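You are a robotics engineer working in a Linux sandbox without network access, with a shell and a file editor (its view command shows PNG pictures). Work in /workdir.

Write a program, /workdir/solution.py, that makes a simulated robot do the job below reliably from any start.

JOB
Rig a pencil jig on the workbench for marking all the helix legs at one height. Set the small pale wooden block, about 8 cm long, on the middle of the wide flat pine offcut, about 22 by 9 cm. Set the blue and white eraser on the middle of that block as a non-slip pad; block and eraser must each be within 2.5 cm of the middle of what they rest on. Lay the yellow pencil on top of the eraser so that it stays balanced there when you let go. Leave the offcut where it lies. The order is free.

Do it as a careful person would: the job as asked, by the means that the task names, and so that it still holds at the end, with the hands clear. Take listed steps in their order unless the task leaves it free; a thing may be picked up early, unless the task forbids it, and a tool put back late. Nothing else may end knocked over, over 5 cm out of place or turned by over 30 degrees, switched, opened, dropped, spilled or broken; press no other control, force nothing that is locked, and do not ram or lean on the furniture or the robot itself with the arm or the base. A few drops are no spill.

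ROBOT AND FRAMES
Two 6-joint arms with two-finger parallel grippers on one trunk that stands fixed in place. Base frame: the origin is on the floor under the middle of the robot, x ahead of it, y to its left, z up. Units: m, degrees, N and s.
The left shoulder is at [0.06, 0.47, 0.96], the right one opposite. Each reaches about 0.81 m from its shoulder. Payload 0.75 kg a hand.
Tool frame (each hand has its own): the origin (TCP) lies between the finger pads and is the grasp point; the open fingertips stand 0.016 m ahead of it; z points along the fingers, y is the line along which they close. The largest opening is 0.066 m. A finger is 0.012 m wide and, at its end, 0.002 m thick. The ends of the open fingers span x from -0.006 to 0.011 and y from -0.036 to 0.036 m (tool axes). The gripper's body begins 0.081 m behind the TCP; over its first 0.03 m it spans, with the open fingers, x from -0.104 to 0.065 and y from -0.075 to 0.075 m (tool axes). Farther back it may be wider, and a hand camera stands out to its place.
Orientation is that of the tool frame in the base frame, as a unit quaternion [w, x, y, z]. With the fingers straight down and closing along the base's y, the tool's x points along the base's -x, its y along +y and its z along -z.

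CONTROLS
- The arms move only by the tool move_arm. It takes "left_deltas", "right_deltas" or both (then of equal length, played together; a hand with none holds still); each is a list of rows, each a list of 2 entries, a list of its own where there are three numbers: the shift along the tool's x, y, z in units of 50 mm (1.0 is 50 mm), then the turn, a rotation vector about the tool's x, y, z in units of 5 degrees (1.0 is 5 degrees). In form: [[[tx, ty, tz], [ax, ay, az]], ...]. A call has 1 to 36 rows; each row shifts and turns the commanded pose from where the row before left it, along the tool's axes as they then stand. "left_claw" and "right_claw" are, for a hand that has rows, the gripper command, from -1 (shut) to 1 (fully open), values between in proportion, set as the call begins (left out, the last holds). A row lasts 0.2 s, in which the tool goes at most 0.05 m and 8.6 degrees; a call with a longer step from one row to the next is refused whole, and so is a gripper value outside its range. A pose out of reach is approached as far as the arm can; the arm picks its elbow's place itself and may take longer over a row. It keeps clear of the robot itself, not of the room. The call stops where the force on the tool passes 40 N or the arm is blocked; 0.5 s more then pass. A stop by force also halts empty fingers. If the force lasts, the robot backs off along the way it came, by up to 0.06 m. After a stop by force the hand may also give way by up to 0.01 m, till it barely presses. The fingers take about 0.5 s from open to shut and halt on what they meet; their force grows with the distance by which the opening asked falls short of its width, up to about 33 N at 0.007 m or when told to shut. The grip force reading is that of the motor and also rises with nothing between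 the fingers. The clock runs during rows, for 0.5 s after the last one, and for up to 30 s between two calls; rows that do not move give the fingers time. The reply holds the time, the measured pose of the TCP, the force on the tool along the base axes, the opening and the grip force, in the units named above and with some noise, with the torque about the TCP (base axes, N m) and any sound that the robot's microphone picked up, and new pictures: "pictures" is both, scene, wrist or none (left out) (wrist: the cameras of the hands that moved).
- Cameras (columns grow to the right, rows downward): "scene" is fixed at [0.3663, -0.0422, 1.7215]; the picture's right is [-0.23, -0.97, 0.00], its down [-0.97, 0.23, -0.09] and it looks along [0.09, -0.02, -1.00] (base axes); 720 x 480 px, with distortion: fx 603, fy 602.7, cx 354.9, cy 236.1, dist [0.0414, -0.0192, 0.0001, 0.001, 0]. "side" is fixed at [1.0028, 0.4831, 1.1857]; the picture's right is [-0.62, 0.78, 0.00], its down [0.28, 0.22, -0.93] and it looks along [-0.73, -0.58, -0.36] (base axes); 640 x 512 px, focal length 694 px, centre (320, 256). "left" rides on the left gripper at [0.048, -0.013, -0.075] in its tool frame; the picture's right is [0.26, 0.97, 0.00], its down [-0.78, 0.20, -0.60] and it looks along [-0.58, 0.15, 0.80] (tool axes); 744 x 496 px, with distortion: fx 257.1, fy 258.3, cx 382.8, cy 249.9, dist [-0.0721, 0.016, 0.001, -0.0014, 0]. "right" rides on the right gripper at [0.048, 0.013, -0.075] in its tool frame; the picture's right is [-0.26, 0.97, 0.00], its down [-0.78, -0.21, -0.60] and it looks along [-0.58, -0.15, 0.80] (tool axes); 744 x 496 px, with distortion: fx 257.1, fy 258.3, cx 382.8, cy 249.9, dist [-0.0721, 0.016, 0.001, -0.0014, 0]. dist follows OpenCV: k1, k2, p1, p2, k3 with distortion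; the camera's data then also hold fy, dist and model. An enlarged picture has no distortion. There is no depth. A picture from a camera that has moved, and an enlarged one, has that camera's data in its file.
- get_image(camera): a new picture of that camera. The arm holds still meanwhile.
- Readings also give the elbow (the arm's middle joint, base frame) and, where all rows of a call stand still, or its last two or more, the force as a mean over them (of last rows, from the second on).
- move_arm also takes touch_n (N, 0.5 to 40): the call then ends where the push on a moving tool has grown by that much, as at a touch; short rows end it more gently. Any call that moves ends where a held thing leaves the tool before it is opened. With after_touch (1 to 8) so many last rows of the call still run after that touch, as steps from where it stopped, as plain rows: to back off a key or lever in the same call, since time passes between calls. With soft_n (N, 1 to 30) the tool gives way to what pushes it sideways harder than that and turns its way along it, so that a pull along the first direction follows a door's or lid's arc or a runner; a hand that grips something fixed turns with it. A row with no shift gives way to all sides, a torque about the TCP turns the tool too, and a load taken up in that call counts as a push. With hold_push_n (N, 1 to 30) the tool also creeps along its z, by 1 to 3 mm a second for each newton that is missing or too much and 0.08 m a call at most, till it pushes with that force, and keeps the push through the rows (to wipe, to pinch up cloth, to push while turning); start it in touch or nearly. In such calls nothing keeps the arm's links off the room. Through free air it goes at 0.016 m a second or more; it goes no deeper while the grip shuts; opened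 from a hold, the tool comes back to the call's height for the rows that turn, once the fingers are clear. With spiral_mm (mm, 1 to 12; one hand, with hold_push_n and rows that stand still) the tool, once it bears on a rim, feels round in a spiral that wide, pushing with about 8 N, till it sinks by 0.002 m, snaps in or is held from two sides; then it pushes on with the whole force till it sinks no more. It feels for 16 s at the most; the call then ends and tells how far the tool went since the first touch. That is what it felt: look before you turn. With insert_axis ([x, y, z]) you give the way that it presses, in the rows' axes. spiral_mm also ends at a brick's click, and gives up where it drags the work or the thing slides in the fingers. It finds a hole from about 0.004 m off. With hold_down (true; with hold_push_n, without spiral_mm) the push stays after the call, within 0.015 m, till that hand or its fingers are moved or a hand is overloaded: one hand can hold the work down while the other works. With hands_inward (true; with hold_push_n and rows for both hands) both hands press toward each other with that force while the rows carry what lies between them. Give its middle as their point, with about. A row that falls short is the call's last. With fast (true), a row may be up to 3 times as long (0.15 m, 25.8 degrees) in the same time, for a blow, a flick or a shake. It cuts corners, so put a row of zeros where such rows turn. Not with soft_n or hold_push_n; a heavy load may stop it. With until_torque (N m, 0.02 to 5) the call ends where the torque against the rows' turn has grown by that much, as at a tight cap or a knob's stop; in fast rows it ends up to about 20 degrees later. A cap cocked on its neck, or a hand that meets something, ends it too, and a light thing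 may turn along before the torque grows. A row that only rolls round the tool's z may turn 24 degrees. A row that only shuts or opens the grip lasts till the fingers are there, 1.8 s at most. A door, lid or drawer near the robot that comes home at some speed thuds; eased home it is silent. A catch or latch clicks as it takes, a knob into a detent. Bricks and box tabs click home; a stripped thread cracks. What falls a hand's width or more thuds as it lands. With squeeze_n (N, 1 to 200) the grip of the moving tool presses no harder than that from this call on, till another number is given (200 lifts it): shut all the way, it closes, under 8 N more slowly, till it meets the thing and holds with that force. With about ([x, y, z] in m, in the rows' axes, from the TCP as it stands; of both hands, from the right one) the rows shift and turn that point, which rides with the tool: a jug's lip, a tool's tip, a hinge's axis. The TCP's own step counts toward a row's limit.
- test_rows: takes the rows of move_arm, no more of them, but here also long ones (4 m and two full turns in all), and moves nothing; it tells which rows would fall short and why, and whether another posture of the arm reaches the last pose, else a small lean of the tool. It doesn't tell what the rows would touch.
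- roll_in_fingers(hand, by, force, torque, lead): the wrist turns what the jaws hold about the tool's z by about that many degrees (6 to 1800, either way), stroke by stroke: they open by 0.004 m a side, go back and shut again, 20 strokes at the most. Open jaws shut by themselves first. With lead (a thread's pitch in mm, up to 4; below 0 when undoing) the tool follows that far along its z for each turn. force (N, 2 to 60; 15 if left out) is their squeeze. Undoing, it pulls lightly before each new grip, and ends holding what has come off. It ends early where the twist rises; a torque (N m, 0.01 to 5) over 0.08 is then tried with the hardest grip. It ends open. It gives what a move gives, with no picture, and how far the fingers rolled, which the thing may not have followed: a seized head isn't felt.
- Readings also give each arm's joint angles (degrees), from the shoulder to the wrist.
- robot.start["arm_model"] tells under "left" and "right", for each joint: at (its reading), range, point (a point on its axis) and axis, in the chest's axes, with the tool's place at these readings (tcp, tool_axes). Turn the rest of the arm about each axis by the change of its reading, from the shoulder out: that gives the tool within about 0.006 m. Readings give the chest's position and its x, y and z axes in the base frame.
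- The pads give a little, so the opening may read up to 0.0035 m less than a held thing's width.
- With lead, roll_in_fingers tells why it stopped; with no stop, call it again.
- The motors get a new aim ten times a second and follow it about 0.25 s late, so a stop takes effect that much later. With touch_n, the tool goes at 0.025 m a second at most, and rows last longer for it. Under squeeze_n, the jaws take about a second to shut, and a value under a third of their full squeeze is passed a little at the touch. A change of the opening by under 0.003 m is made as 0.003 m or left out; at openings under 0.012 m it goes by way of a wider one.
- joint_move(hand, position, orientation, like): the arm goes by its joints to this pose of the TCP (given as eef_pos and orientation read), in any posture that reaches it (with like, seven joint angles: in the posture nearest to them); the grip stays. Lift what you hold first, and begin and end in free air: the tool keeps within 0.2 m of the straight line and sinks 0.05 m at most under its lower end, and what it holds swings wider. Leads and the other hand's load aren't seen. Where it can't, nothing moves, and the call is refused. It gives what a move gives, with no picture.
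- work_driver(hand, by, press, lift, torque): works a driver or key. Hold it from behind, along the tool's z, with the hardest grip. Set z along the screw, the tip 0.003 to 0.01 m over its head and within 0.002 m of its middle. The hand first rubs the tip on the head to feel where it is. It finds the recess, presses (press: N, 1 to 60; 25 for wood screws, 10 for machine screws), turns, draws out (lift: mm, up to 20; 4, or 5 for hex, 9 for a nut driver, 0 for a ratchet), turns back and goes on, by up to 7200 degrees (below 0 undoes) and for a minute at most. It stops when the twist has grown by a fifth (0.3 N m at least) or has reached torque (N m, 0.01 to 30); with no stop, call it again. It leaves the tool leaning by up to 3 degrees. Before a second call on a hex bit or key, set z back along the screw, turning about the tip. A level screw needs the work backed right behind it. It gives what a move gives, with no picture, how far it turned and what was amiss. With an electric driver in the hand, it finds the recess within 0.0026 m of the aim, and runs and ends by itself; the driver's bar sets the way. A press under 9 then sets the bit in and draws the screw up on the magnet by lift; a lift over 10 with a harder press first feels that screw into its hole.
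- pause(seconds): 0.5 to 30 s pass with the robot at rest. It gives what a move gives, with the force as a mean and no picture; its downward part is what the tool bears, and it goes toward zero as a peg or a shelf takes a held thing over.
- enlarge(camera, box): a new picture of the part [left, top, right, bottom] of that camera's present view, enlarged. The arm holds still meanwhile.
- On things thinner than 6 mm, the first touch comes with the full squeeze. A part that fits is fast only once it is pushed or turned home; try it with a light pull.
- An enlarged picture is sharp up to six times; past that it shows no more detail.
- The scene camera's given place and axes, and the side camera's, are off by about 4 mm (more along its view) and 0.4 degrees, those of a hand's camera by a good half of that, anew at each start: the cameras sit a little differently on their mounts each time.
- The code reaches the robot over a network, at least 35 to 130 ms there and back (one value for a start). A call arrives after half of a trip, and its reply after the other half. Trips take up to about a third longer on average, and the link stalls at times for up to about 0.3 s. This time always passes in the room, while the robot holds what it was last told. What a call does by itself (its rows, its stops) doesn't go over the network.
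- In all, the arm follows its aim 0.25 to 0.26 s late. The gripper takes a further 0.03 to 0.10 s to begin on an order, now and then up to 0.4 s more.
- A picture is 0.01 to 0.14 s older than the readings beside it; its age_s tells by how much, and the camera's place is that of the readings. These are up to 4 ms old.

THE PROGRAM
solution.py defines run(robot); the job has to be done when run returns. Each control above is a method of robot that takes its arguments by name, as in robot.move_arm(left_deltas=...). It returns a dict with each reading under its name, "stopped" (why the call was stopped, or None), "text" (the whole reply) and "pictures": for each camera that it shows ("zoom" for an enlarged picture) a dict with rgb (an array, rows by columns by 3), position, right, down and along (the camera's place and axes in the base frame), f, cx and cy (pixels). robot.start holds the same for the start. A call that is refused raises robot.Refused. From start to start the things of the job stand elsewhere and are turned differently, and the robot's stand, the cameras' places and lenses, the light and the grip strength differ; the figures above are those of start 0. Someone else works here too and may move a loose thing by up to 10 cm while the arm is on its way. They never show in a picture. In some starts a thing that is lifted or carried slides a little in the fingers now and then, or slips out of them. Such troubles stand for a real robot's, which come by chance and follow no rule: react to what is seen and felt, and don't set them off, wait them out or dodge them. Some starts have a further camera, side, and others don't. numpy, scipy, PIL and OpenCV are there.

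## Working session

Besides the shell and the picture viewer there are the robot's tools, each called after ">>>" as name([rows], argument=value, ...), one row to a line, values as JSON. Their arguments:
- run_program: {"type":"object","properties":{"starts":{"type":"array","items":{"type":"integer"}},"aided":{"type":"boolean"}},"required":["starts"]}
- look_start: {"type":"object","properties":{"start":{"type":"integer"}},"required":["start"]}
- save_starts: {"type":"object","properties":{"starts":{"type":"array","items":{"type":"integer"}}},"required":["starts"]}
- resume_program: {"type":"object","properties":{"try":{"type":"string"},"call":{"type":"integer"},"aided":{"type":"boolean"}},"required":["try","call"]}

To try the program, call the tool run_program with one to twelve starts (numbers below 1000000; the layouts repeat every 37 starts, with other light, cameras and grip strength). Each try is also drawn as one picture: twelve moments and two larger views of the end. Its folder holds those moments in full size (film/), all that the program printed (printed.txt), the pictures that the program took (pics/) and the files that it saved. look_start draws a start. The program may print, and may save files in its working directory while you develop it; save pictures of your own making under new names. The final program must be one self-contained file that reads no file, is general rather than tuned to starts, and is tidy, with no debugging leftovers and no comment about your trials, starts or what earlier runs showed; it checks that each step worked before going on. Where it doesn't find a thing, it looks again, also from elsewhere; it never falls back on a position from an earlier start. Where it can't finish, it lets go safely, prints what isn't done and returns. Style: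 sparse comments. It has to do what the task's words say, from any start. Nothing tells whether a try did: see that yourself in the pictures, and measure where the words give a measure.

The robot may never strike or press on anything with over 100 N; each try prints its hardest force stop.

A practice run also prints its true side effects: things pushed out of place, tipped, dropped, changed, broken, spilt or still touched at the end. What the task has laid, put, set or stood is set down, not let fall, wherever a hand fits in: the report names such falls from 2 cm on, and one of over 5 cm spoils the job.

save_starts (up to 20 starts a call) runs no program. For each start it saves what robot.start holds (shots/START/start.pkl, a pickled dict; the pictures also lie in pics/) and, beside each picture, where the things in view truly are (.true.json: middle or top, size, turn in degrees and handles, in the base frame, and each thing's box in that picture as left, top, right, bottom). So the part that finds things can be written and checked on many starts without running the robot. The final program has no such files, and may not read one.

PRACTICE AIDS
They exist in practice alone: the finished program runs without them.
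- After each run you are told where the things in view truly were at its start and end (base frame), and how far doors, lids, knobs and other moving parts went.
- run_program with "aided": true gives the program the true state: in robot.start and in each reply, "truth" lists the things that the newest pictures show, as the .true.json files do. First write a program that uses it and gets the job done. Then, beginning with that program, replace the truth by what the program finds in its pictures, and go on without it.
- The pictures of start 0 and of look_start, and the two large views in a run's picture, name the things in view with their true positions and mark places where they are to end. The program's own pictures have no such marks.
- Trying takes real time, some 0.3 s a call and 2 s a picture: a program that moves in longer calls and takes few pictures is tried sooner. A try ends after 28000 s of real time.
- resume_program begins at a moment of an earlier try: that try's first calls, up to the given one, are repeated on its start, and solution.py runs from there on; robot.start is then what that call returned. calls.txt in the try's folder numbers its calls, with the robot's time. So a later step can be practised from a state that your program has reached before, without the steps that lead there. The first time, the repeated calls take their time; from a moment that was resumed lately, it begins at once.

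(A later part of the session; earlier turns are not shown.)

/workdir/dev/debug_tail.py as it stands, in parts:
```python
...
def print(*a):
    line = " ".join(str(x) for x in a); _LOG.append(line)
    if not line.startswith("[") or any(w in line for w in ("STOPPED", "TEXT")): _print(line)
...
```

>>> run_program(starts=[171,172,173,174,175,176,177,178,179,180,181,182], aided=false)

```text
start 171: the program ran to its end; ended at 258 s after 203 calls; force stops 0; side effects: none; picture: runs/027_start171/film.png
truly, at the start (base frame, m): riser block middle [0.494, -0.005, 0.819], turned 0.0 degrees; pine offcut middle [0.531, 0.166, 0.809], turned 173.0 degrees; eraser middle [0.592, -0.008, 0.806], turned 0.0 degrees; pencil middle [0.495, 0.326, 0.803], turned -120.0 degrees
truly, at the end (base frame, m): riser block middle [0.535, 0.161, 0.838], turned -12.0 degrees; pine offcut middle [0.531, 0.166, 0.809], turned 173.0 degrees; eraser middle [0.536, 0.163, 0.863], turned -22.0 degrees; pencil middle [0.538, 0.158, 0.872], turned 159.0 degrees
Trouble: the eraser isn't where it should be.
Trouble: the eraser isn't in the fingers.
The jig is rigged.

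start 172: the program ran to its end; ended at 202 s after 159 calls; force stops 0; side effects: none; picture: runs/027_start172/film.png
truly, at the start (base frame, m): riser block middle [0.63, -0.069, 0.819], turned 0.0 degrees; pine offcut middle [0.5, 0.057, 0.809], turned -14.0 degrees; eraser middle [0.504, -0.284, 0.806], turned 0.0 degrees; pencil middle [0.54, 0.209, 0.803], turned 133.0 degrees
truly, at the end (base frame, m): riser block middle [0.498, 0.06, 0.838], turned 77.0 degrees; pine offcut middle [0.5, 0.057, 0.809], turned -14.0 degrees; eraser middle [0.496, 0.062, 0.863], turned 71.0 degrees; pencil middle [0.497, 0.064, 0.872], turned 82.0 degrees
truly, parts that move: first batten screw turns from 0 (shut) to 1800 (open) degrees: -0 at the start, -0 to -0 on the way, -0 at the end; second screw shank slides from 0 (shut) to 14 (open) mm: 11.2 at the start, 11.2 to 11.2 on the way, 11.2 at the end; second batten screw turns from 0 (shut) to 1800 (open) degrees: 1440 at the start, 1440 to 1440 on the way, 1440 at the end
The jig is rigged.

start 173: the program ran to its end; ended at 224 s after 168 calls; force stops 0; side effects: none; picture: runs/027_start173/film.png
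truly, at the start (base frame, m): riser block middle [0.601, -0.021, 0.819], turned 0.0 degrees; pine offcut middle [0.474, 0.036, 0.809], turned -78.0 degrees; eraser middle [0.425, -0.143, 0.806], turned 0.0 degrees; pencil middle [0.603, 0.241, 0.803], turned -131.0 degrees
truly, at the end (base frame, m): riser block middle [0.478, 0.042, 0.838], turned 86.0 degrees; pine offcut middle [0.474, 0.036, 0.809], turned -78.0 degrees; eraser middle [0.48, 0.042, 0.863], turned 72.0 degrees; pencil middle [0.479, 0.041, 0.872], turned 83.0 degrees
truly, parts that move: first batten screw turns from 0 (shut) to 1800 (open) degrees: -0 at the start, -0 to -0 on the way, -0 at the end
Trouble: the eraser isn't where it should be.
The jig is rigged.

start 174: the program ran to its end; ended at 243 s after 198 calls; force stops 0; side effects: none; picture: runs/027_start174/film.png
truly, at the start (base frame, m): riser block middle [0.481, -0.092, 0.819], turned 0.0 degrees; pine offcut middle [0.591, 0.024, 0.809], turned -178.0 degrees; eraser middle [0.677, -0.184, 0.806], turned 0.0 degrees; pencil middle [0.592, 0.251, 0.803], turned -7.0 degrees
truly, at the end (base frame, m): riser block middle [0.597, 0.025, 0.838], turned -35.0 degrees; pine offcut middle [0.591, 0.024, 0.809], turned -178.0 degrees; eraser middle [0.599, 0.026, 0.863], turned 143.0 degrees; pencil middle [0.598, 0.026, 0.872], turned -36.0 degrees
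truly, parts that move: first batten screw turns from 0 (shut) to 1800 (open) degrees: -0 at the start, -0 to -0 on the way, -0 at the end; second screw shank slides from 0 (shut) to 14 (open) mm: 11.2 at the start, 11.2 to 11.2 on the way, 11.2 at the end
The jig is rigged.

start 175: the program ran to its end; ended at 238 s after 190 calls; force stops 0; side effects: none; picture: runs/027_start175/film.png
truly, at the start (base frame, m): riser block middle [0.626, -0.216, 0.819], turned 0.0 degrees; pine offcut middle [0.539, -0.042, 0.809], turned 178.0 degrees; eraser middle [0.493, -0.238, 0.806], turned 0.0 degrees; pencil middle [0.483, 0.175, 0.803], turned -144.0 degrees
truly, at the end (base frame, m): riser block middle [0.541, -0.043, 0.838], turned 37.0 degrees; pine offcut middle [0.539, -0.042, 0.809], turned 178.0 degrees; eraser middle [0.539, -0.041, 0.863], turned 38.0 degrees; pencil middle [0.54, -0.036, 0.872], turned 39.0 degrees
truly, parts that move: first batten screw turns from 0 (shut) to 1800 (open) degrees: -0 at the start, -0 to -0 on the way, -0 at the end
The jig is rigged.

start 176: the program ran to its end; ended at 258 s after 213 calls; force stops 0; side effects: none; picture: runs/027_start176/film.png
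truly, at the start (base frame, m): riser block middle [0.538, 0.026, 0.819], turned 0.0 degrees; pine offcut middle [0.567, 0.132, 0.809], turned -2.0 degrees; eraser middle [0.665, -0.162, 0.806], turned 0.0 degrees; pencil middle [0.57, 0.319, 0.803], turned -131.0 degrees
truly, at the end (base frame, m): riser block middle [0.572, 0.129, 0.838], turned -24.0 degrees; pine offcut middle [0.567, 0.132, 0.809], turned -2.0 degrees; eraser middle [0.574, 0.127, 0.863], turned 157.0 degrees; pencil middle [0.572, 0.125, 0.872], turned 158.0 degrees
truly, parts that move: first batten screw turns from 0 (shut) to 1800 (open) degrees: -0 at the start, -0 to -0 on the way, -0 at the end; second batten screw turns from 0 (shut) to 1800 (open) degrees: 1440 at the start, 1440 to 1440 on the way, 1440 at the end; third batten screw turns from 0 (shut) to 1800 (open) degrees: 1440 at the start, 1440 to 1440 on the way, 1440 at the end; second screw shank slides from 0 (shut) to 14 (open) mm: 11.2 at the start, 11.2 to 11.2 on the way, 11.2 at the end
Trouble: the eraser isn't where it should be.
The jig is rigged.

start 177: the program ran to its end; ended at 191 s after 152 calls; force stops 0; side effects: none; picture: runs/027_start177/film.png
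truly, at the start (base frame, m): riser block middle [0.546, -0.163, 0.819], turned 0.0 degrees; pine offcut middle [0.57, -0.01, 0.809], turned 0.0 degrees; eraser middle [0.68, -0.121, 0.806], turned 0.0 degrees; pencil middle [0.636, 0.159, 0.803], turned -155.0 degrees
truly, at the end (base frame, m): riser block middle [0.578, -0.014, 0.838], turned 39.0 degrees; pine offcut middle [0.57, -0.01, 0.809], turned 0.0 degrees; eraser middle [0.577, -0.014, 0.863], turned 41.0 degrees; pencil middle [0.576, -0.016, 0.872], turned 166.0 degrees
truly, parts that move: first batten screw turns from 0 (shut) to 1800 (open) degrees: -0 at the start, -0 to -0 on the way, -0 at the end; second batten screw turns from 0 (shut) to 1800 (open) degrees: 1440 at the start, 1440 to 1440 on the way, 1440 at the end; second screw shank slides from 0 (shut) to 14 (open) mm: 11.2 at the start, 11.2 to 11.2 on the way, 11.2 at the end
The jig is rigged.

start 178: the program ran to its end; ended at 199 s after 157 calls; force stops 0; side effects: none; picture: runs/027_start178/film.png
truly, at the start (base frame, m): riser block middle [0.592, 0.011, 0.819], turned 0.0 degrees; pine offcut middle [0.513, 0.121, 0.809], turned 177.0 degrees; eraser middle [0.486, -0.052, 0.806], turned 0.0 degrees; pencil middle [0.532, 0.254, 0.803], turned -41.0 degrees
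truly, at the end (base frame, m): riser block middle [0.52, 0.126, 0.838], turned 6.0 degrees; pine offcut middle [0.513, 0.121, 0.809], turned 177.0 degrees; eraser middle [0.523, 0.126, 0.863], turned -2.0 degrees; pencil middle [0.53, 0.127, 0.872], turned -2.0 degrees
truly, parts that move: second batten screw turns from 0 (shut) to 1800 (open) degrees: 1440 at the start, 1440 to 1440 on the way, 1440 at the end; second screw shank slides from 0 (shut) to 14 (open) mm: 11.2 at the start, 11.2 to 11.2 on the way, 11.2 at the end; first batten screw turns from 0 (shut) to 1800 (open) degrees: -0 at the start, -0 to -0 on the way, -0 at the end
Trouble: the eraser isn't where it should be.
The jig is rigged.

start 179: the program ran to its end; ended at 183 s after 149 calls; force stops 0; side effects: none; picture: runs/027_start179/film.png
truly, at the start (base frame, m): riser block middle [0.612, 0.047, 0.819], turned 0.0 degrees; pine offcut middle [0.592, 0.166, 0.809], turned 0.0 degrees; eraser middle [0.587, -0.022, 0.806], turned 0.0 degrees; pencil middle [0.44, 0.313, 0.803], turned -93.0 degrees
truly, at the end (base frame, m): riser block middle [0.592, 0.163, 0.838], turned -10.0 degrees; pine offcut middle [0.592, 0.166, 0.809], turned 0.0 degrees; eraser middle [0.589, 0.162, 0.863], turned -9.0 degrees; pencil middle [0.586, 0.161, 0.872], turned -16.0 degrees
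truly, parts that move: first batten screw turns from 0 (shut) to 1800 (open) degrees: -0 at the start, -0 to -0 on the way, -0 at the end; second screw shank slides from 0 (shut) to 14 (open) mm: 11.2 at the start, 11.2 to 11.2 on the way, 11.2 at the end
The jig is rigged.

start 180: the program ran to its end; ended at 223 s after 164 calls; force stops 0; side effects: none; picture: runs/027_start180/film.png
truly, at the start (base frame, m): riser block middle [0.628, -0.112, 0.819], turned 0.0 degrees; pine offcut middle [0.489, -0.048, 0.809], turned 74.0 degrees; eraser middle [0.51, -0.19, 0.806], turned 0.0 degrees; pencil middle [0.504, 0.291, 0.803], turned 148.0 degrees
truly, at the end (base frame, m): riser block middle [0.489, -0.048, 0.838], turned 93.0 degrees; pine offcut middle [0.489, -0.048, 0.809], turned 74.0 degrees; eraser middle [0.487, -0.045, 0.863], turned 95.0 degrees; pencil middle [0.484, -0.039, 0.872], turned 110.0 degrees
truly, parts that move: first batten screw turns from 0 (shut) to 1800 (open) degrees: -0 at the start, -0 to -0 on the way, -0 at the end; second screw shank slides from 0 (shut) to 14 (open) mm: 11.2 at the start, 11.2 to 11.2 on the way, 11.2 at the end
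Trouble: the eraser isn't where it should be.
The jig is rigged.

start 181: the program ran to its end; ended at 238 s after 199 calls; force stops 0; side effects: none; picture: runs/027_start181/film.png
truly, at the start (base frame, m): riser block middle [0.439, 0.025, 0.819], turned 0.0 degrees; pine offcut middle [0.587, 0.144, 0.809], turned 10.0 degrees; eraser middle [0.614, -0.07, 0.806], turned 0.0 degrees; pencil middle [0.572, 0.235, 0.803], turned -6.0 degrees
truly, at the end (base frame, m): riser block middle [0.586, 0.142, 0.838], turned -21.0 degrees; pine offcut middle [0.587, 0.144, 0.809], turned 10.0 degrees; eraser middle [0.589, 0.139, 0.863], turned 146.0 degrees; pencil middle [0.593, 0.134, 0.872], turned -40.0 degrees
truly, parts that move: first batten screw turns from 0 (shut) to 1800 (open) degrees: -0 at the start, -0 to -0 on the way, -0 at the end
The jig is rigged.

start 182: the program ran to its end; ended at 244 s after 202 calls; force stops 0; side effects: none; picture: runs/027_start182/film.png
truly, at the start (base frame, m): riser block middle [0.491, 0.081, 0.819], turned 0.0 degrees; pine offcut middle [0.505, 0.181, 0.809], turned 8.0 degrees; eraser middle [0.515, -0.076, 0.806], turned 0.0 degrees; pencil middle [0.485, 0.373, 0.803], turned -117.0 degrees
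truly, at the end (base frame, m): riser block middle [0.509, 0.181, 0.838], turned -15.0 degrees; pine offcut middle [0.505, 0.181, 0.809], turned 8.0 degrees; eraser middle [0.512, 0.179, 0.863], turned 157.0 degrees; pencil middle [0.511, 0.179, 0.872], turned 157.0 degrees
truly, parts that move: first batten screw turns from 0 (shut) to 1800 (open) degrees: -0 at the start, -0 to -0 on the way, -0 at the end; second batten screw turns from 0 (shut) to 1800 (open) degrees: 1440 at the start, 1440 to 1440 on the way, 1440 at the end; second screw shank slides from 0 (shut) to 14 (open) mm: 11.2 at the start, 11.2 to 11.2 on the way, 11.2 at the end
The jig is rigged.
```

>>> run_program(starts=[183,184,185,186,187,188,189,190,191,192,193,194], aided=false)

```text
start 183: the program ran to its end; ended at 190 s after 147 calls; force stops 0; side effects: none; picture: runs/028_start183/film.png
truly, at the start (base frame, m): riser block middle [0.451, -0.092, 0.819], turned 0.0 degrees; pine offcut middle [0.514, 0.067, 0.809], turned -122.0 degrees; eraser middle [0.658, -0.114, 0.806], turned 0.0 degrees; pencil middle [0.571, 0.297, 0.803], turned 177.0 degrees
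truly, at the end (base frame, m): riser block middle [0.519, 0.071, 0.838], turned 65.0 degrees; pine offcut middle [0.514, 0.067, 0.809], turned -122.0 degrees; eraser middle [0.521, 0.07, 0.863], turned 66.0 degrees; pencil middle [0.521, 0.079, 0.872], turned 79.0 degrees
truly, parts that move: first batten screw turns from 0 (shut) to 1800 (open) degrees: -0 at the start, -0 to -0 on the way, -0 at the end; second batten screw turns from 0 (shut) to 1800 (open) degrees: 1440 at the start, 1440 to 1440 on the way, 1440 at the end; second screw shank slides from 0 (shut) to 14 (open) mm: 11.2 at the start, 11.2 to 11.2 on the way, 11.2 at the end
The jig is rigged.

start 184: the program ran to its end; ended at 250 s after 192 calls; force stops 0; side effects: none; picture: runs/028_start184/film.png
truly, at the start (base frame, m): riser block middle [0.598, 0.036, 0.819], turned 0.0 degrees; pine offcut middle [0.538, 0.17, 0.809], turned 174.0 degrees; eraser middle [0.594, -0.164, 0.806], turned 0.0 degrees; pencil middle [0.447, 0.332, 0.803], turned 67.0 degrees
truly, at the end (base frame, m): riser block middle [0.54, 0.173, 0.838], turned 19.0 degrees; pine offcut middle [0.538, 0.17, 0.809], turned 174.0 degrees; eraser middle [0.535, 0.173, 0.863], turned -167.0 degrees; pencil middle [0.533, 0.177, 0.872], turned 17.0 degrees
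truly, parts that move: first batten screw turns from 0 (shut) to 1800 (open) degrees: -0 at the start, -0 to -0 on the way, -0 at the end; second screw shank slides from 0 (shut) to 14 (open) mm: 11.2 at the start, 11.2 to 11.2 on the way, 11.2 at the end
The jig is rigged.

start 185: the program ran to its end; ended at 200 s after 154 calls; force stops 0; side effects: none; picture: runs/028_start185/film.png
truly, at the start (base frame, m): riser block middle [0.606, -0.089, 0.819], turned 0.0 degrees; pine offcut middle [0.52, 0.04, 0.809], turned 0.0 degrees; eraser middle [0.558, -0.21, 0.806], turned 0.0 degrees; pencil middle [0.48, 0.195, 0.803], turned -130.0 degrees
truly, at the end (base frame, m): riser block middle [0.517, 0.039, 0.838], turned 17.0 degrees; pine offcut middle [0.52, 0.04, 0.809], turned 0.0 degrees; eraser middle [0.518, 0.038, 0.863], turned 19.0 degrees; pencil middle [0.518, 0.03, 0.872], turned -174.0 degrees
truly, parts that move: first batten screw turns from 0 (shut) to 1800 (open) degrees: -0 at the start, -0 to -0 on the way, -0 at the end; second screw shank slides from 0 (shut) to 14 (open) mm: 11.2 at the start, 11.2 to 11.2 on the way, 11.2 at the end
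Trouble: the eraser isn't where it should be.
The jig is rigged.

start 186: the program ran to its end; ended at 256 s after 204 calls; force stops 0; side effects: none; picture: runs/028_start186/film.png
truly, at the start (base frame, m): riser block middle [0.637, -0.212, 0.819], turned 0.0 degrees; pine offcut middle [0.586, -0.05, 0.809], turned -2.0 degrees; eraser middle [0.468, -0.215, 0.806], turned 0.0 degrees; pencil middle [0.542, 0.143, 0.803], turned 146.0 degrees
truly, at the end (base frame, m): riser block middle [0.592, -0.044, 0.838], turned 36.0 degrees; pine offcut middle [0.586, -0.05, 0.809], turned -2.0 degrees; eraser middle [0.587, -0.049, 0.863], turned 36.0 degrees; pencil middle [0.587, -0.046, 0.872], turned 36.0 degrees
truly, parts that move: first batten screw turns from 0 (shut) to 1800 (open) degrees: -0 at the start, -0 to -0 on the way, -0 at the end
The jig is rigged.

start 187: the program ran to its end; ended at 249 s after 205 calls; force stops 0; side effects: none; picture: runs/028_start187/film.png
truly, at the start (base frame, m): riser block middle [0.504, -0.068, 0.819], turned 0.0 degrees; pine offcut middle [0.522, 0.103, 0.809], turned 40.0 degrees; eraser middle [0.598, -0.257, 0.806], turned 0.0 degrees; pencil middle [0.471, 0.292, 0.803], turned -158.0 degrees
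truly, at the end (base frame, m): riser block middle [0.522, 0.102, 0.838], turned 12.0 degrees; pine offcut middle [0.522, 0.103, 0.809], turned 40.0 degrees; eraser middle [0.522, 0.102, 0.863], turned -177.0 degrees; pencil middle [0.523, 0.104, 0.872], turned -177.0 degrees; tape measure middle [0.74, 0.57, 0.833], turned 70.0 degrees
truly, parts that move: first batten screw turns from 0 (shut) to 1800 (open) degrees: -0 at the start, -0 to -0 on the way, -0 at the end; second batten screw turns from 0 (shut) to 1800 (open) degrees: 1440 at the start, 1440 to 1440 on the way, 1440 at the end; third batten screw turns from 0 (shut) to 1800 (open) degrees: 1440 at the start, 1440 to 1440 on the way, 1440 at the end; third screw shank slides from 0 (shut) to 14 (open) mm: 11.2 at the start, 11.2 to 11.2 on the way, 11.2 at the end; second screw shank slides from 0 (shut) to 14 (open) mm: 11.2 at the start, 11.2 to 11.2 on the way, 11.2 at the end
The jig is rigged.

start 188: the program ran to its end; ended at 218 s after 164 calls; force stops 0; side effects: none; picture: runs/028_start188/film.png
truly, at the start (base frame, m): riser block middle [0.652, -0.134, 0.819], turned 0.0 degrees; pine offcut middle [0.492, 0.03, 0.809], turned 3.0 degrees; eraser middle [0.476, -0.057, 0.806], turned 0.0 degrees; pencil middle [0.472, 0.193, 0.803], turned 111.0 degrees
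truly, at the end (base frame, m): riser block middle [0.494, 0.03, 0.838], turned 79.0 degrees; pine offcut middle [0.492, 0.03, 0.809], turned 3.0 degrees; eraser middle [0.497, 0.029, 0.863], turned 77.0 degrees; pencil middle [0.499, 0.028, 0.872], turned 88.0 degrees
truly, parts that move: first batten screw turns from 0 (shut) to 1800 (open) degrees: -0 at the start, -0 to -0 on the way, -0 at the end; second screw shank slides from 0 (shut) to 14 (open) mm: 11.2 at the start, 11.2 to 11.2 on the way, 11.2 at the end
Trouble: the eraser isn't where it should be.
The jig is rigged.

start 189: the program ran to its end; ended at 175 s after 147 calls; force stops 0; side effects: none; picture: runs/028_start189/film.png
truly, at the start (base frame, m): riser block middle [0.497, -0.006, 0.819], turned 0.0 degrees; pine offcut middle [0.527, 0.151, 0.809], turned -9.0 degrees; eraser middle [0.443, 0.042, 0.806], turned 0.0 degrees; pencil middle [0.548, 0.317, 0.803], turned 149.0 degrees; sanding block middle [0.74, -0.72, 0.815], turned 10.0 degrees
truly, at the end (base frame, m): riser block middle [0.531, 0.144, 0.838], turned -18.0 degrees; pine offcut middle [0.527, 0.151, 0.809], turned -9.0 degrees; eraser middle [0.534, 0.139, 0.863], turned -28.0 degrees; pencil middle [0.533, 0.136, 0.872], turned 145.0 degrees
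truly, parts that move: second batten screw turns from 0 (shut) to 1800 (open) degrees: 1440 at the start, 1440 to 1440 on the way, 1440 at the end
The jig is rigged.

start 190: the program ran to its end; ended at 265 s after 214 calls; force stops 0; side effects: none; picture: runs/028_start190/film.png
truly, at the start (base frame, m): riser block middle [0.48, -0.013, 0.819], turned 0.0 degrees; pine offcut middle [0.554, 0.188, 0.809], turned -96.0 degrees; eraser middle [0.566, -0.217, 0.806], turned 0.0 degrees; pencil middle [0.448, 0.237, 0.803], turned -79.0 degrees
truly, at the end (base frame, m): riser block middle [0.557, 0.181, 0.838], turned -82.0 degrees; pine offcut middle [0.554, 0.188, 0.809], turned -96.0 degrees; eraser middle [0.56, 0.178, 0.863], turned 104.0 degrees; pencil middle [0.563, 0.173, 0.872], turned -76.0 degrees
The jig is rigged.

start 191: the program ran to its end; ended at 271 s after 236 calls; force stops 0; side effects: none; picture: runs/028_start191/film.png
truly, at the start (base frame, m): riser block middle [0.499, 0.108, 0.819], turned 0.0 degrees; pine offcut middle [0.518, 0.217, 0.809], turned 3.0 degrees; eraser middle [0.503, -0.139, 0.806], turned 0.0 degrees; pencil middle [0.474, 0.334, 0.803], turned 0.0 degrees
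truly, at the end (base frame, m): riser block middle [0.522, 0.217, 0.838], turned -16.0 degrees; pine offcut middle [0.518, 0.217, 0.809], turned 3.0 degrees; eraser middle [0.526, 0.216, 0.863], turned 165.0 degrees; pencil middle [0.527, 0.218, 0.872], turned -15.0 degrees
truly, parts that move: first batten screw turns from 0 (shut) to 1800 (open) degrees: -0 at the start, -0 to -0 on the way, -0 at the end; second batten screw turns from 0 (shut) to 1800 (open) degrees: 1440 at the start, 1440 to 1440 on the way, 1440 at the end; second screw shank slides from 0 (shut) to 14 (open) mm: 11.2 at the start, 11.2 to 11.2 on the way, 11.2 at the end
Trouble: the eraser isn't where it should be.
The jig is rigged.

start 192: the program ran to its end; ended at 213 s after 168 calls; force stops 0; side effects: none; picture: runs/028_start192/film.png
truly, at the start (base frame, m): riser block middle [0.522, -0.01, 0.819], turned 0.0 degrees; pine offcut middle [0.519, 0.155, 0.809], turned 11.0 degrees; eraser middle [0.488, -0.079, 0.806], turned 0.0 degrees; pencil middle [0.558, 0.368, 0.803], turned 2.0 degrees
truly, at the end (base frame, m): riser block middle [0.523, 0.152, 0.838], turned 28.0 degrees; pine offcut middle [0.519, 0.155, 0.809], turned 11.0 degrees; eraser middle [0.527, 0.147, 0.863], turned 18.0 degrees; pencil middle [0.528, 0.146, 0.872], turned 17.0 degrees
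Trouble: the eraser isn't where it should be.
The jig is rigged.

start 193: the program ran to its end; ended at 198 s after 148 calls; force stops 0; side effects: none; picture: runs/028_start193/film.png
truly, at the start (base frame, m): riser block middle [0.501, -0.096, 0.819], turned 0.0 degrees; pine offcut middle [0.549, 0.029, 0.809], turned 171.0 degrees; eraser middle [0.651, -0.101, 0.806], turned 0.0 degrees; pencil middle [0.488, 0.264, 0.803], turned 77.0 degrees
truly, at the end (base frame, m): riser block middle [0.547, 0.032, 0.838], turned 27.0 degrees; pine offcut middle [0.549, 0.029, 0.809], turned 171.0 degrees; eraser middle [0.551, 0.034, 0.863], turned 23.0 degrees; pencil middle [0.547, 0.036, 0.872], turned -171.0 degrees
truly, parts that move: second batten screw turns from 0 (shut) to 1800 (open) degrees: 1440 at the start, 1440 to 1440 on the way, 1440 at the end; second screw shank slides from 0 (shut) to 14 (open) mm: 11.2 at the start, 11.2 to 11.2 on the way, 11.2 at the end; first batten screw turns from 0 (shut) to 1800 (open) degrees: -0 at the start, -0 to -0 on the way, -0 at the end
The jig is rigged.

start 194: the program ran to its end; ended at 278 s after 212 calls; force stops 0; side effects: none; picture: runs/028_start194/film.png
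truly, at the start (base frame, m): riser block middle [0.624, 0.036, 0.819], turned 0.0 degrees; pine offcut middle [0.547, 0.169, 0.809], turned 15.0 degrees; eraser middle [0.612, -0.07, 0.806], turned 0.0 degrees; pencil middle [0.552, 0.282, 0.803], turned -170.0 degrees
truly, at the end (base frame, m): riser block middle [0.548, 0.169, 0.838], turned 11.0 degrees; pine offcut middle [0.547, 0.169, 0.809], turned 15.0 degrees; eraser middle [0.553, 0.166, 0.863], turned 178.0 degrees; pencil middle [0.554, 0.166, 0.872], turned 178.0 degrees
truly, parts that move: second batten screw turns from 0 (shut) to 1800 (open) degrees: 1440 at the start, 1440 to 1440 on the way, 1440 at the end; second screw shank slides from 0 (shut) to 14 (open) mm: 11.2 at the start, 11.2 to 11.2 on the way, 11.2 at the end; third screw shank slides from 0 (shut) to 14 (open) mm: 11.2 at the start, 11.2 to 11.2 on the way, 11.2 at the end; first batten screw turns from 0 (shut) to 1800 (open) degrees: -0 at the start, -0 to -0 on the way, -0 at the end
The jig is rigged.
```

>>> run_program(starts=[195,196,197,198,199,200,201,202,203,204,205,206], aided=false)

```text
start 195: the program ran to its end; ended at 285 s after 238 calls; force stops 0; side effects: none; picture: runs/029_start195/film.png
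truly, at the start (base frame, m): riser block middle [0.564, 0.024, 0.819], turned 0.0 degrees; pine offcut middle [0.531, 0.112, 0.809], turned -177.0 degrees; eraser middle [0.5, -0.038, 0.806], turned 0.0 degrees; pencil middle [0.528, 0.304, 0.803], turned 159.0 degrees
truly, at the end (base frame, m): riser block middle [0.532, 0.112, 0.838], turned -18.0 degrees; pine offcut middle [0.531, 0.112, 0.809], turned -177.0 degrees; eraser middle [0.536, 0.108, 0.863], turned 156.0 degrees; pencil middle [0.537, 0.112, 0.872], turned 156.0 degrees
Trouble: the eraser isn't in the fingers.
The jig is rigged.

start 196: the program ran to its end; ended at 269 s after 211 calls; force stops 0; side effects: none; picture: runs/029_start196/film.png
truly, at the start (base frame, m): riser block middle [0.648, -0.137, 0.819], turned 0.0 degrees; pine offcut middle [0.581, 0.023, 0.809], turned 86.0 degrees; eraser middle [0.425, -0.168, 0.806], turned 0.0 degrees; pencil middle [0.444, 0.206, 0.803], turned -73.0 degrees
truly, at the end (base frame, m): riser block middle [0.581, 0.027, 0.838], turned 45.0 degrees; pine offcut middle [0.581, 0.023, 0.809], turned 86.0 degrees; eraser middle [0.579, 0.027, 0.863], turned 148.0 degrees; pencil middle [0.586, 0.021, 0.872], turned -37.0 degrees
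truly, parts that move: first batten screw turns from 0 (shut) to 1800 (open) degrees: -0 at the start, -0 to -0 on the way, -0 at the end; second screw shank slides from 0 (shut) to 14 (open) mm: 11.2 at the start, 11.2 to 11.2 on the way, 11.2 at the end
The jig is rigged.

start 197: the program ran to its end; ended at 264 s after 210 calls; force stops 0; side effects: none; picture: runs/029_start197/film.png
truly, at the start (base frame, m): riser block middle [0.435, 0.043, 0.819], turned 0.0 degrees; pine offcut middle [0.471, 0.247, 0.809], turned -122.0 degrees; eraser middle [0.457, -0.132, 0.806], turned 0.0 degrees; pencil middle [0.611, 0.315, 0.803], turned -92.0 degrees; pencil middle [0.79, 0.455, 0.803], turned -5.0 degrees
truly, at the end (base frame, m): riser block middle [0.474, 0.251, 0.838], turned 46.0 degrees; pine offcut middle [0.471, 0.247, 0.809], turned -122.0 degrees; eraser middle [0.474, 0.252, 0.863], turned -133.0 degrees; pencil middle [0.473, 0.256, 0.872], turned 46.0 degrees
truly, parts that move: second batten screw turns from 0 (shut) to 1800 (open) degrees: 1440 at the start, 1440 to 1440 on the way, 1440 at the end
The jig is rigged.

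start 198: the program ran to its end; ended at 172 s after 138 calls; force stops 0; side effects: none; picture: runs/029_start198/film.png
truly, at the start (base frame, m): riser block middle [0.614, -0.075, 0.819], turned 0.0 degrees; pine offcut middle [0.538, 0.072, 0.809], turned 130.0 degrees; eraser middle [0.625, -0.124, 0.806], turned 0.0 degrees; pencil middle [0.598, 0.314, 0.803], turned 5.0 degrees
truly, at the end (base frame, m): riser block middle [0.539, 0.076, 0.838], turned 36.0 degrees; pine offcut middle [0.538, 0.072, 0.809], turned 130.0 degrees; eraser middle [0.54, 0.077, 0.863], turned 30.0 degrees; pencil middle [0.541, 0.078, 0.872], turned 13.0 degrees
truly, parts that move: second batten screw turns from 0 (shut) to 1800 (open) degrees: 1440 at the start, 1440 to 1440 on the way, 1440 at the end; second screw shank slides from 0 (shut) to 14 (open) mm: 11.2 at the start, 11.2 to 11.2 on the way, 11.2 at the end; third screw shank slides from 0 (shut) to 14 (open) mm: 11.2 at the start, 11.2 to 11.2 on the way, 11.2 at the end; first batten screw turns from 0 (shut) to 1800 (open) degrees: -0 at the start, -0 to -0 on the way, -0 at the end
The jig is rigged.

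start 199: the program ran to its end; ended at 259 s after 197 calls; force stops 0; side effects: none; picture: runs/029_start199/film.png
truly, at the start (base frame, m): riser block middle [0.467, -0.099, 0.819], turned 0.0 degrees; pine offcut middle [0.578, 0.018, 0.809], turned 164.0 degrees; eraser middle [0.644, -0.113, 0.806], turned 0.0 degrees; pencil middle [0.478, 0.224, 0.803], turned 2.0 degrees
truly, at the end (base frame, m): riser block middle [0.575, 0.019, 0.838], turned 46.0 degrees; pine offcut middle [0.578, 0.018, 0.809], turned 164.0 degrees; eraser middle [0.578, 0.02, 0.863], turned 45.0 degrees; pencil middle [0.578, 0.017, 0.872], turned -135.0 degrees; tape measure middle [0.74, 0.57, 0.833], turned 70.0 degrees
truly, parts that move: first batten screw turns from 0 (shut) to 1800 (open) degrees: -0 at the start, -0 to -0 on the way, -0 at the end; second batten screw turns from 0 (shut) to 1800 (open) degrees: 1440 at the start, 1440 to 1440 on the way, 1440 at the end; second screw shank slides from 0 (shut) to 14 (open) mm: 11.2 at the start, 11.2 to 11.2 on the way, 11.2 at the end
Trouble: the eraser isn't where it should be.
The jig is rigged.

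start 200: the program ran to its end; ended at 299 s after 236 calls; force stops 0; side effects: none; picture: runs/029_start200/film.png
truly, at the start (base frame, m): riser block middle [0.612, -0.051, 0.819], turned 0.0 degrees; pine offcut middle [0.535, 0.136, 0.809], turned 4.0 degrees; eraser middle [0.501, 0.054, 0.806], turned 0.0 degrees; pencil middle [0.507, 0.308, 0.803], turned 163.0 degrees; sanding block middle [0.74, -0.72, 0.815], turned 10.0 degrees
truly, at the end (base frame, m): riser block middle [0.539, 0.136, 0.838], turned 152.0 degrees; pine offcut middle [0.535, 0.136, 0.809], turned 3.0 degrees; eraser middle [0.539, 0.135, 0.863], turned -37.0 degrees; pencil middle [0.537, 0.138, 0.872], turned 138.0 degrees
truly, parts that move: first batten screw turns from 0 (shut) to 1800 (open) degrees: -0 at the start, -0 to -0 on the way, -0 at the end
Trouble: the eraser isn't where it should be.
Trouble: the eraser isn't in the fingers.
The jig is rigged.

start 201: the program ran to its end; ended at 248 s after 196 calls; force stops 0; side effects: none; picture: runs/029_start201/film.png
truly, at the start (base frame, m): riser block middle [0.667, -0.186, 0.819], turned 0.0 degrees; pine offcut middle [0.493, -0.082, 0.809], turned 25.0 degrees; eraser middle [0.423, -0.267, 0.806], turned 0.0 degrees; pencil middle [0.479, 0.061, 0.803], turned -7.0 degrees
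truly, at the end (base frame, m): riser block middle [0.498, -0.083, 0.838], turned 19.0 degrees; pine offcut middle [0.493, -0.082, 0.809], turned 25.0 degrees; eraser middle [0.495, -0.086, 0.863], turned 23.0 degrees; pencil middle [0.494, -0.086, 0.872], turned -150.0 degrees
truly, parts that move: first batten screw turns from 0 (shut) to 1800 (open) degrees: -0 at the start, -0 to -0 on the way, -0 at the end; second batten screw turns from 0 (shut) to 1800 (open) degrees: 1440 at the start, 1440 to 1440 on the way, 1440 at the end
The jig is rigged.

start 202: the program ran to its end; ended at 253 s after 199 calls; force stops 0; side effects: none; picture: runs/029_start202/film.png
truly, at the start (base frame, m): riser block middle [0.517, 0.017, 0.819], turned 0.0 degrees; pine offcut middle [0.606, 0.135, 0.809], turned -164.0 degrees; eraser middle [0.619, -0.141, 0.806], turned 0.0 degrees; pencil middle [0.593, 0.338, 0.803], turned 142.0 degrees
truly, at the end (base frame, m): riser block middle [0.61, 0.136, 0.838], turned -16.0 degrees; pine offcut middle [0.606, 0.135, 0.809], turned -164.0 degrees; eraser middle [0.617, 0.136, 0.863], turned 157.0 degrees; pencil middle [0.616, 0.139, 0.872], turned 160.0 degrees
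Trouble: the eraser isn't where it should be.
The jig is rigged.

start 203: the program ran to its end; ended at 258 s after 192 calls; force stops 0; side effects: none; picture: runs/029_start203/film.png
truly, at the start (base frame, m): riser block middle [0.641, -0.178, 0.819], turned 0.0 degrees; pine offcut middle [0.555, -0.047, 0.809], turned 170.0 degrees; eraser middle [0.637, -0.232, 0.806], turned 0.0 degrees; pencil middle [0.504, 0.155, 0.803], turned 167.0 degrees
truly, at the end (base frame, m): riser block middle [0.558, -0.042, 0.838], turned 35.0 degrees; pine offcut middle [0.555, -0.047, 0.809], turned 170.0 degrees; eraser middle [0.558, -0.036, 0.863], turned 35.0 degrees; pencil middle [0.558, -0.033, 0.872], turned 36.0 degrees
truly, parts that move: first batten screw turns from 0 (shut) to 1800 (open) degrees: -0 at the start, -0 to -0 on the way, -0 at the end
The jig is rigged.

start 204: the program ran to its end; ended at 329 s after 263 calls; force stops 0; side effects: none; picture: runs/029_start204/film.png
truly, at the start (base frame, m): riser block middle [0.651, -0.167, 0.819], turned 0.0 degrees; pine offcut middle [0.533, -0.048, 0.809], turned 8.0 degrees; eraser middle [0.581, -0.313, 0.806], turned 0.0 degrees; pencil middle [0.494, 0.115, 0.803], turned -95.0 degrees
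truly, at the end (base frame, m): riser block middle [0.53, -0.046, 0.838], turned 39.0 degrees; pine offcut middle [0.533, -0.048, 0.809], turned 8.0 degrees; eraser middle [0.532, -0.047, 0.863], turned 39.0 degrees; pencil middle [0.531, -0.049, 0.872], turned -140.0 degrees
truly, parts that move: first batten screw turns from 0 (shut) to 1800 (open) degrees: -0 at the start, -0 to -0 on the way, -0 at the end; second screw shank slides from 0 (shut) to 14 (open) mm: 11.2 at the start, 11.2 to 11.2 on the way, 11.2 at the end; second batten screw turns from 0 (shut) to 1800 (open) degrees: 1440 at the start, 1440 to 1440 on the way, 1440 at the end
Trouble: the eraser isn't in the fingers.
Trouble: the eraser isn't where it should be.
The jig is rigged.

start 205: the program ran to its end; ended at 260 s after 211 calls; force stops 0; side effects: none; picture: runs/029_start205/film.png
truly, at the start (base frame, m): riser block middle [0.451, -0.034, 0.819], turned 0.0 degrees; pine offcut middle [0.579, 0.137, 0.809], turned 6.0 degrees; eraser middle [0.571, -0.14, 0.806], turned 0.0 degrees; pencil middle [0.534, 0.285, 0.803], turned -39.0 degrees
truly, at the end (base frame, m): riser block middle [0.581, 0.133, 0.838], turned -21.0 degrees; pine offcut middle [0.579, 0.137, 0.809], turned 6.0 degrees; eraser middle [0.58, 0.133, 0.863], turned 151.0 degrees; pencil middle [0.578, 0.134, 0.872], turned -30.0 degrees
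The jig is rigged.

start 206: the program ran to its end; ended at 189 s after 138 calls; force stops 0; side effects: none; picture: runs/029_start206/film.png
truly, at the start (base frame, m): riser block middle [0.521, -0.187, 0.819], turned 0.0 degrees; pine offcut middle [0.549, 0.02, 0.809], turned -22.0 degrees; eraser middle [0.683, -0.166, 0.806], turned 0.0 degrees; pencil middle [0.668, 0.219, 0.803], turned 95.0 degrees
truly, at the end (base frame, m): riser block middle [0.549, 0.024, 0.838], turned 43.0 degrees; pine offcut middle [0.549, 0.02, 0.809], turned -22.0 degrees; eraser middle [0.548, 0.024, 0.863], turned 43.0 degrees; pencil middle [0.546, 0.029, 0.872], turned -172.0 degrees
truly, parts that move: first batten screw turns from 0 (shut) to 1800 (open) degrees: -0 at the start, -0 to -0 on the way, -0 at the end; spare bar clamp sliding jaw slides from 0 (shut) to 178 (open) mm: 55 at the start, 55 to 55 on the way, 55 at the end; spare bar clamp trigger turns from 0 (shut) to 22 (open) degrees: -0 at the start, -0 to -0 on the way, -0 at the end; spare bar clamp release tab turns from 0 (shut) to 18 (open) degrees: -0 at the start, -0 to -0 on the way, -0 at the end
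The jig is rigged.
```

```bash
cd /workdir && cat > dev/measure029.py <<'E'
import numpy as np,glob
from PIL import Image, ImageDraw
R={171:(535,161,531,166,536,163,538,158,-22),172:(498,60,500,57,496,62,497,64,71),173:(478,42,474,36,480,42,479,41,72),
174:(597,25,591,24,599,26,598,26,143),175:(541,-43,539,-42,539,-41,540,-36,38),176:(572,129,567,132,574,127,572,125,157),
177:(578,-14,570,-10,577,-14,576,-16,41),178:(520,126,513,121,523,126,530,127,-2),179:(592,163,592,166,589,162,586,161,-9),
180:(489,-48,489,-48,487,-45,484,-39,95),181:(586,142,587,144,589,139,593,134,146),182:(509,181,505,181,512,179,511,179,157),
183:(519,71,514,67,521,70,521,79,66),184:(540,173,538,170,535,173,533,177,-167),185:(517,39,520,40,518,38,518,30,19),
186:(592,-44,586,-50,587,-49,587,-46,36),187:(522,102,522,103,522,102,523,104,-177),188:(494,30,492,30,497,29,499,28,77),
189:(531,144,527,151,534,139,533,136,-28),190:(557,181,554,188,560,178,563,173,104),191:(522,217,518,217,526,216,527,218,165),
192:(523,152,519,155,527,147,528,146,18),193:(547,32,549,29,551,34,547,36,23),194:(548,169,547,169,553,166,554,166,178),
195:(532,112,531,112,536,108,537,112,156),196:(581,27,581,23,579,27,586,21,148),197:(474,251,471,247,474,252,473,256,-133),
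198:(539,76,538,72,540,77,541,78,30),199:(575,19,578,18,578,20,578,17,45),200:(539,136,535,136,539,135,537,138,-37),
201:(498,-83,493,-82,495,-86,494,-86,23),202:(610,136,606,135,617,136,616,139,157),203:(558,-42,555,-47,558,-36,558,-33,35),
204:(530,-46,533,-48,532,-47,531,-49,39),205:(581,133,579,137,580,133,578,134,151),206:(549,24,549,20,548,24,546,29,43)}
M=[]
for s,r in R.items():
    b,o,e,p=np.array(r[:8],float).reshape(4,2); y=np.radians(r[8]); u=np.array([np.cos(y),np.sin(y)]); v=np.array([-u[1],u[0]])
    M.append((np.linalg.norm(b-o),np.linalg.norm(e-b),abs((p-e)@u),abs((p-e)@v)))
print(len(M),'max mm: block-offcut, eraser-block, pencil along, across',np.max(M,0).round(1))
im=Image.new("RGB",(300*6,200*6))
for i,s in enumerate(R):
    f=sorted(glob.glob(f"runs/02[789]_start{s}/pics/*_zoom.png"))[-1]
    t=Image.open(f).convert("RGB").resize((300,200)); ImageDraw.Draw(t).text((4,4),f"{s}",fill=(255,0,0)); im.paste(t,((i%6)*300,(i//6)*200))
im.save("dev/ends029.png")
W,H=330,220
im=Image.new("RGB",(W*6,H*4))
for r,s in enumerate((171,195,200,204)):
    fs=sorted(glob.glob(f"runs/02[789]_start{s}/pics/*_scene.png"))[2:]
    for c,f in enumerate(fs[:6]):
        t=Image.open(f).convert("RGB").resize((W,H)); ImageDraw.Draw(t).text((4,4),f"{s} {f[-13:-10]}",fill=(255,0,0)); im.paste(t,(c*W,r*H))
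im.save("dev/slips029.png")
E
python dev/measure029.py; grep -l "isn't where" runs/02[789]_start*/printed.txt | wc -l; grep -l "in the fingers" runs/02[789]_start*/printed.txt; cat runs/02[789]_start*/printed.txt | sort | uniq -c; cmp solution.py dev/final_027.py && cmp solution.py runs/029_start206/solution.py && echo same
```

```text
36 max mm: block-offcut, eraser-block, pencil along, across [8.9 7.1 9.1 7.6]
13
runs/027_start171/printed.txt
runs/029_start195/printed.txt
runs/029_start200/printed.txt
runs/029_start204/printed.txt
     36 The jig is rigged.
      4 Trouble: the eraser isn't in the fingers.
     13 Trouble: the eraser isn't where it should be.
same
```

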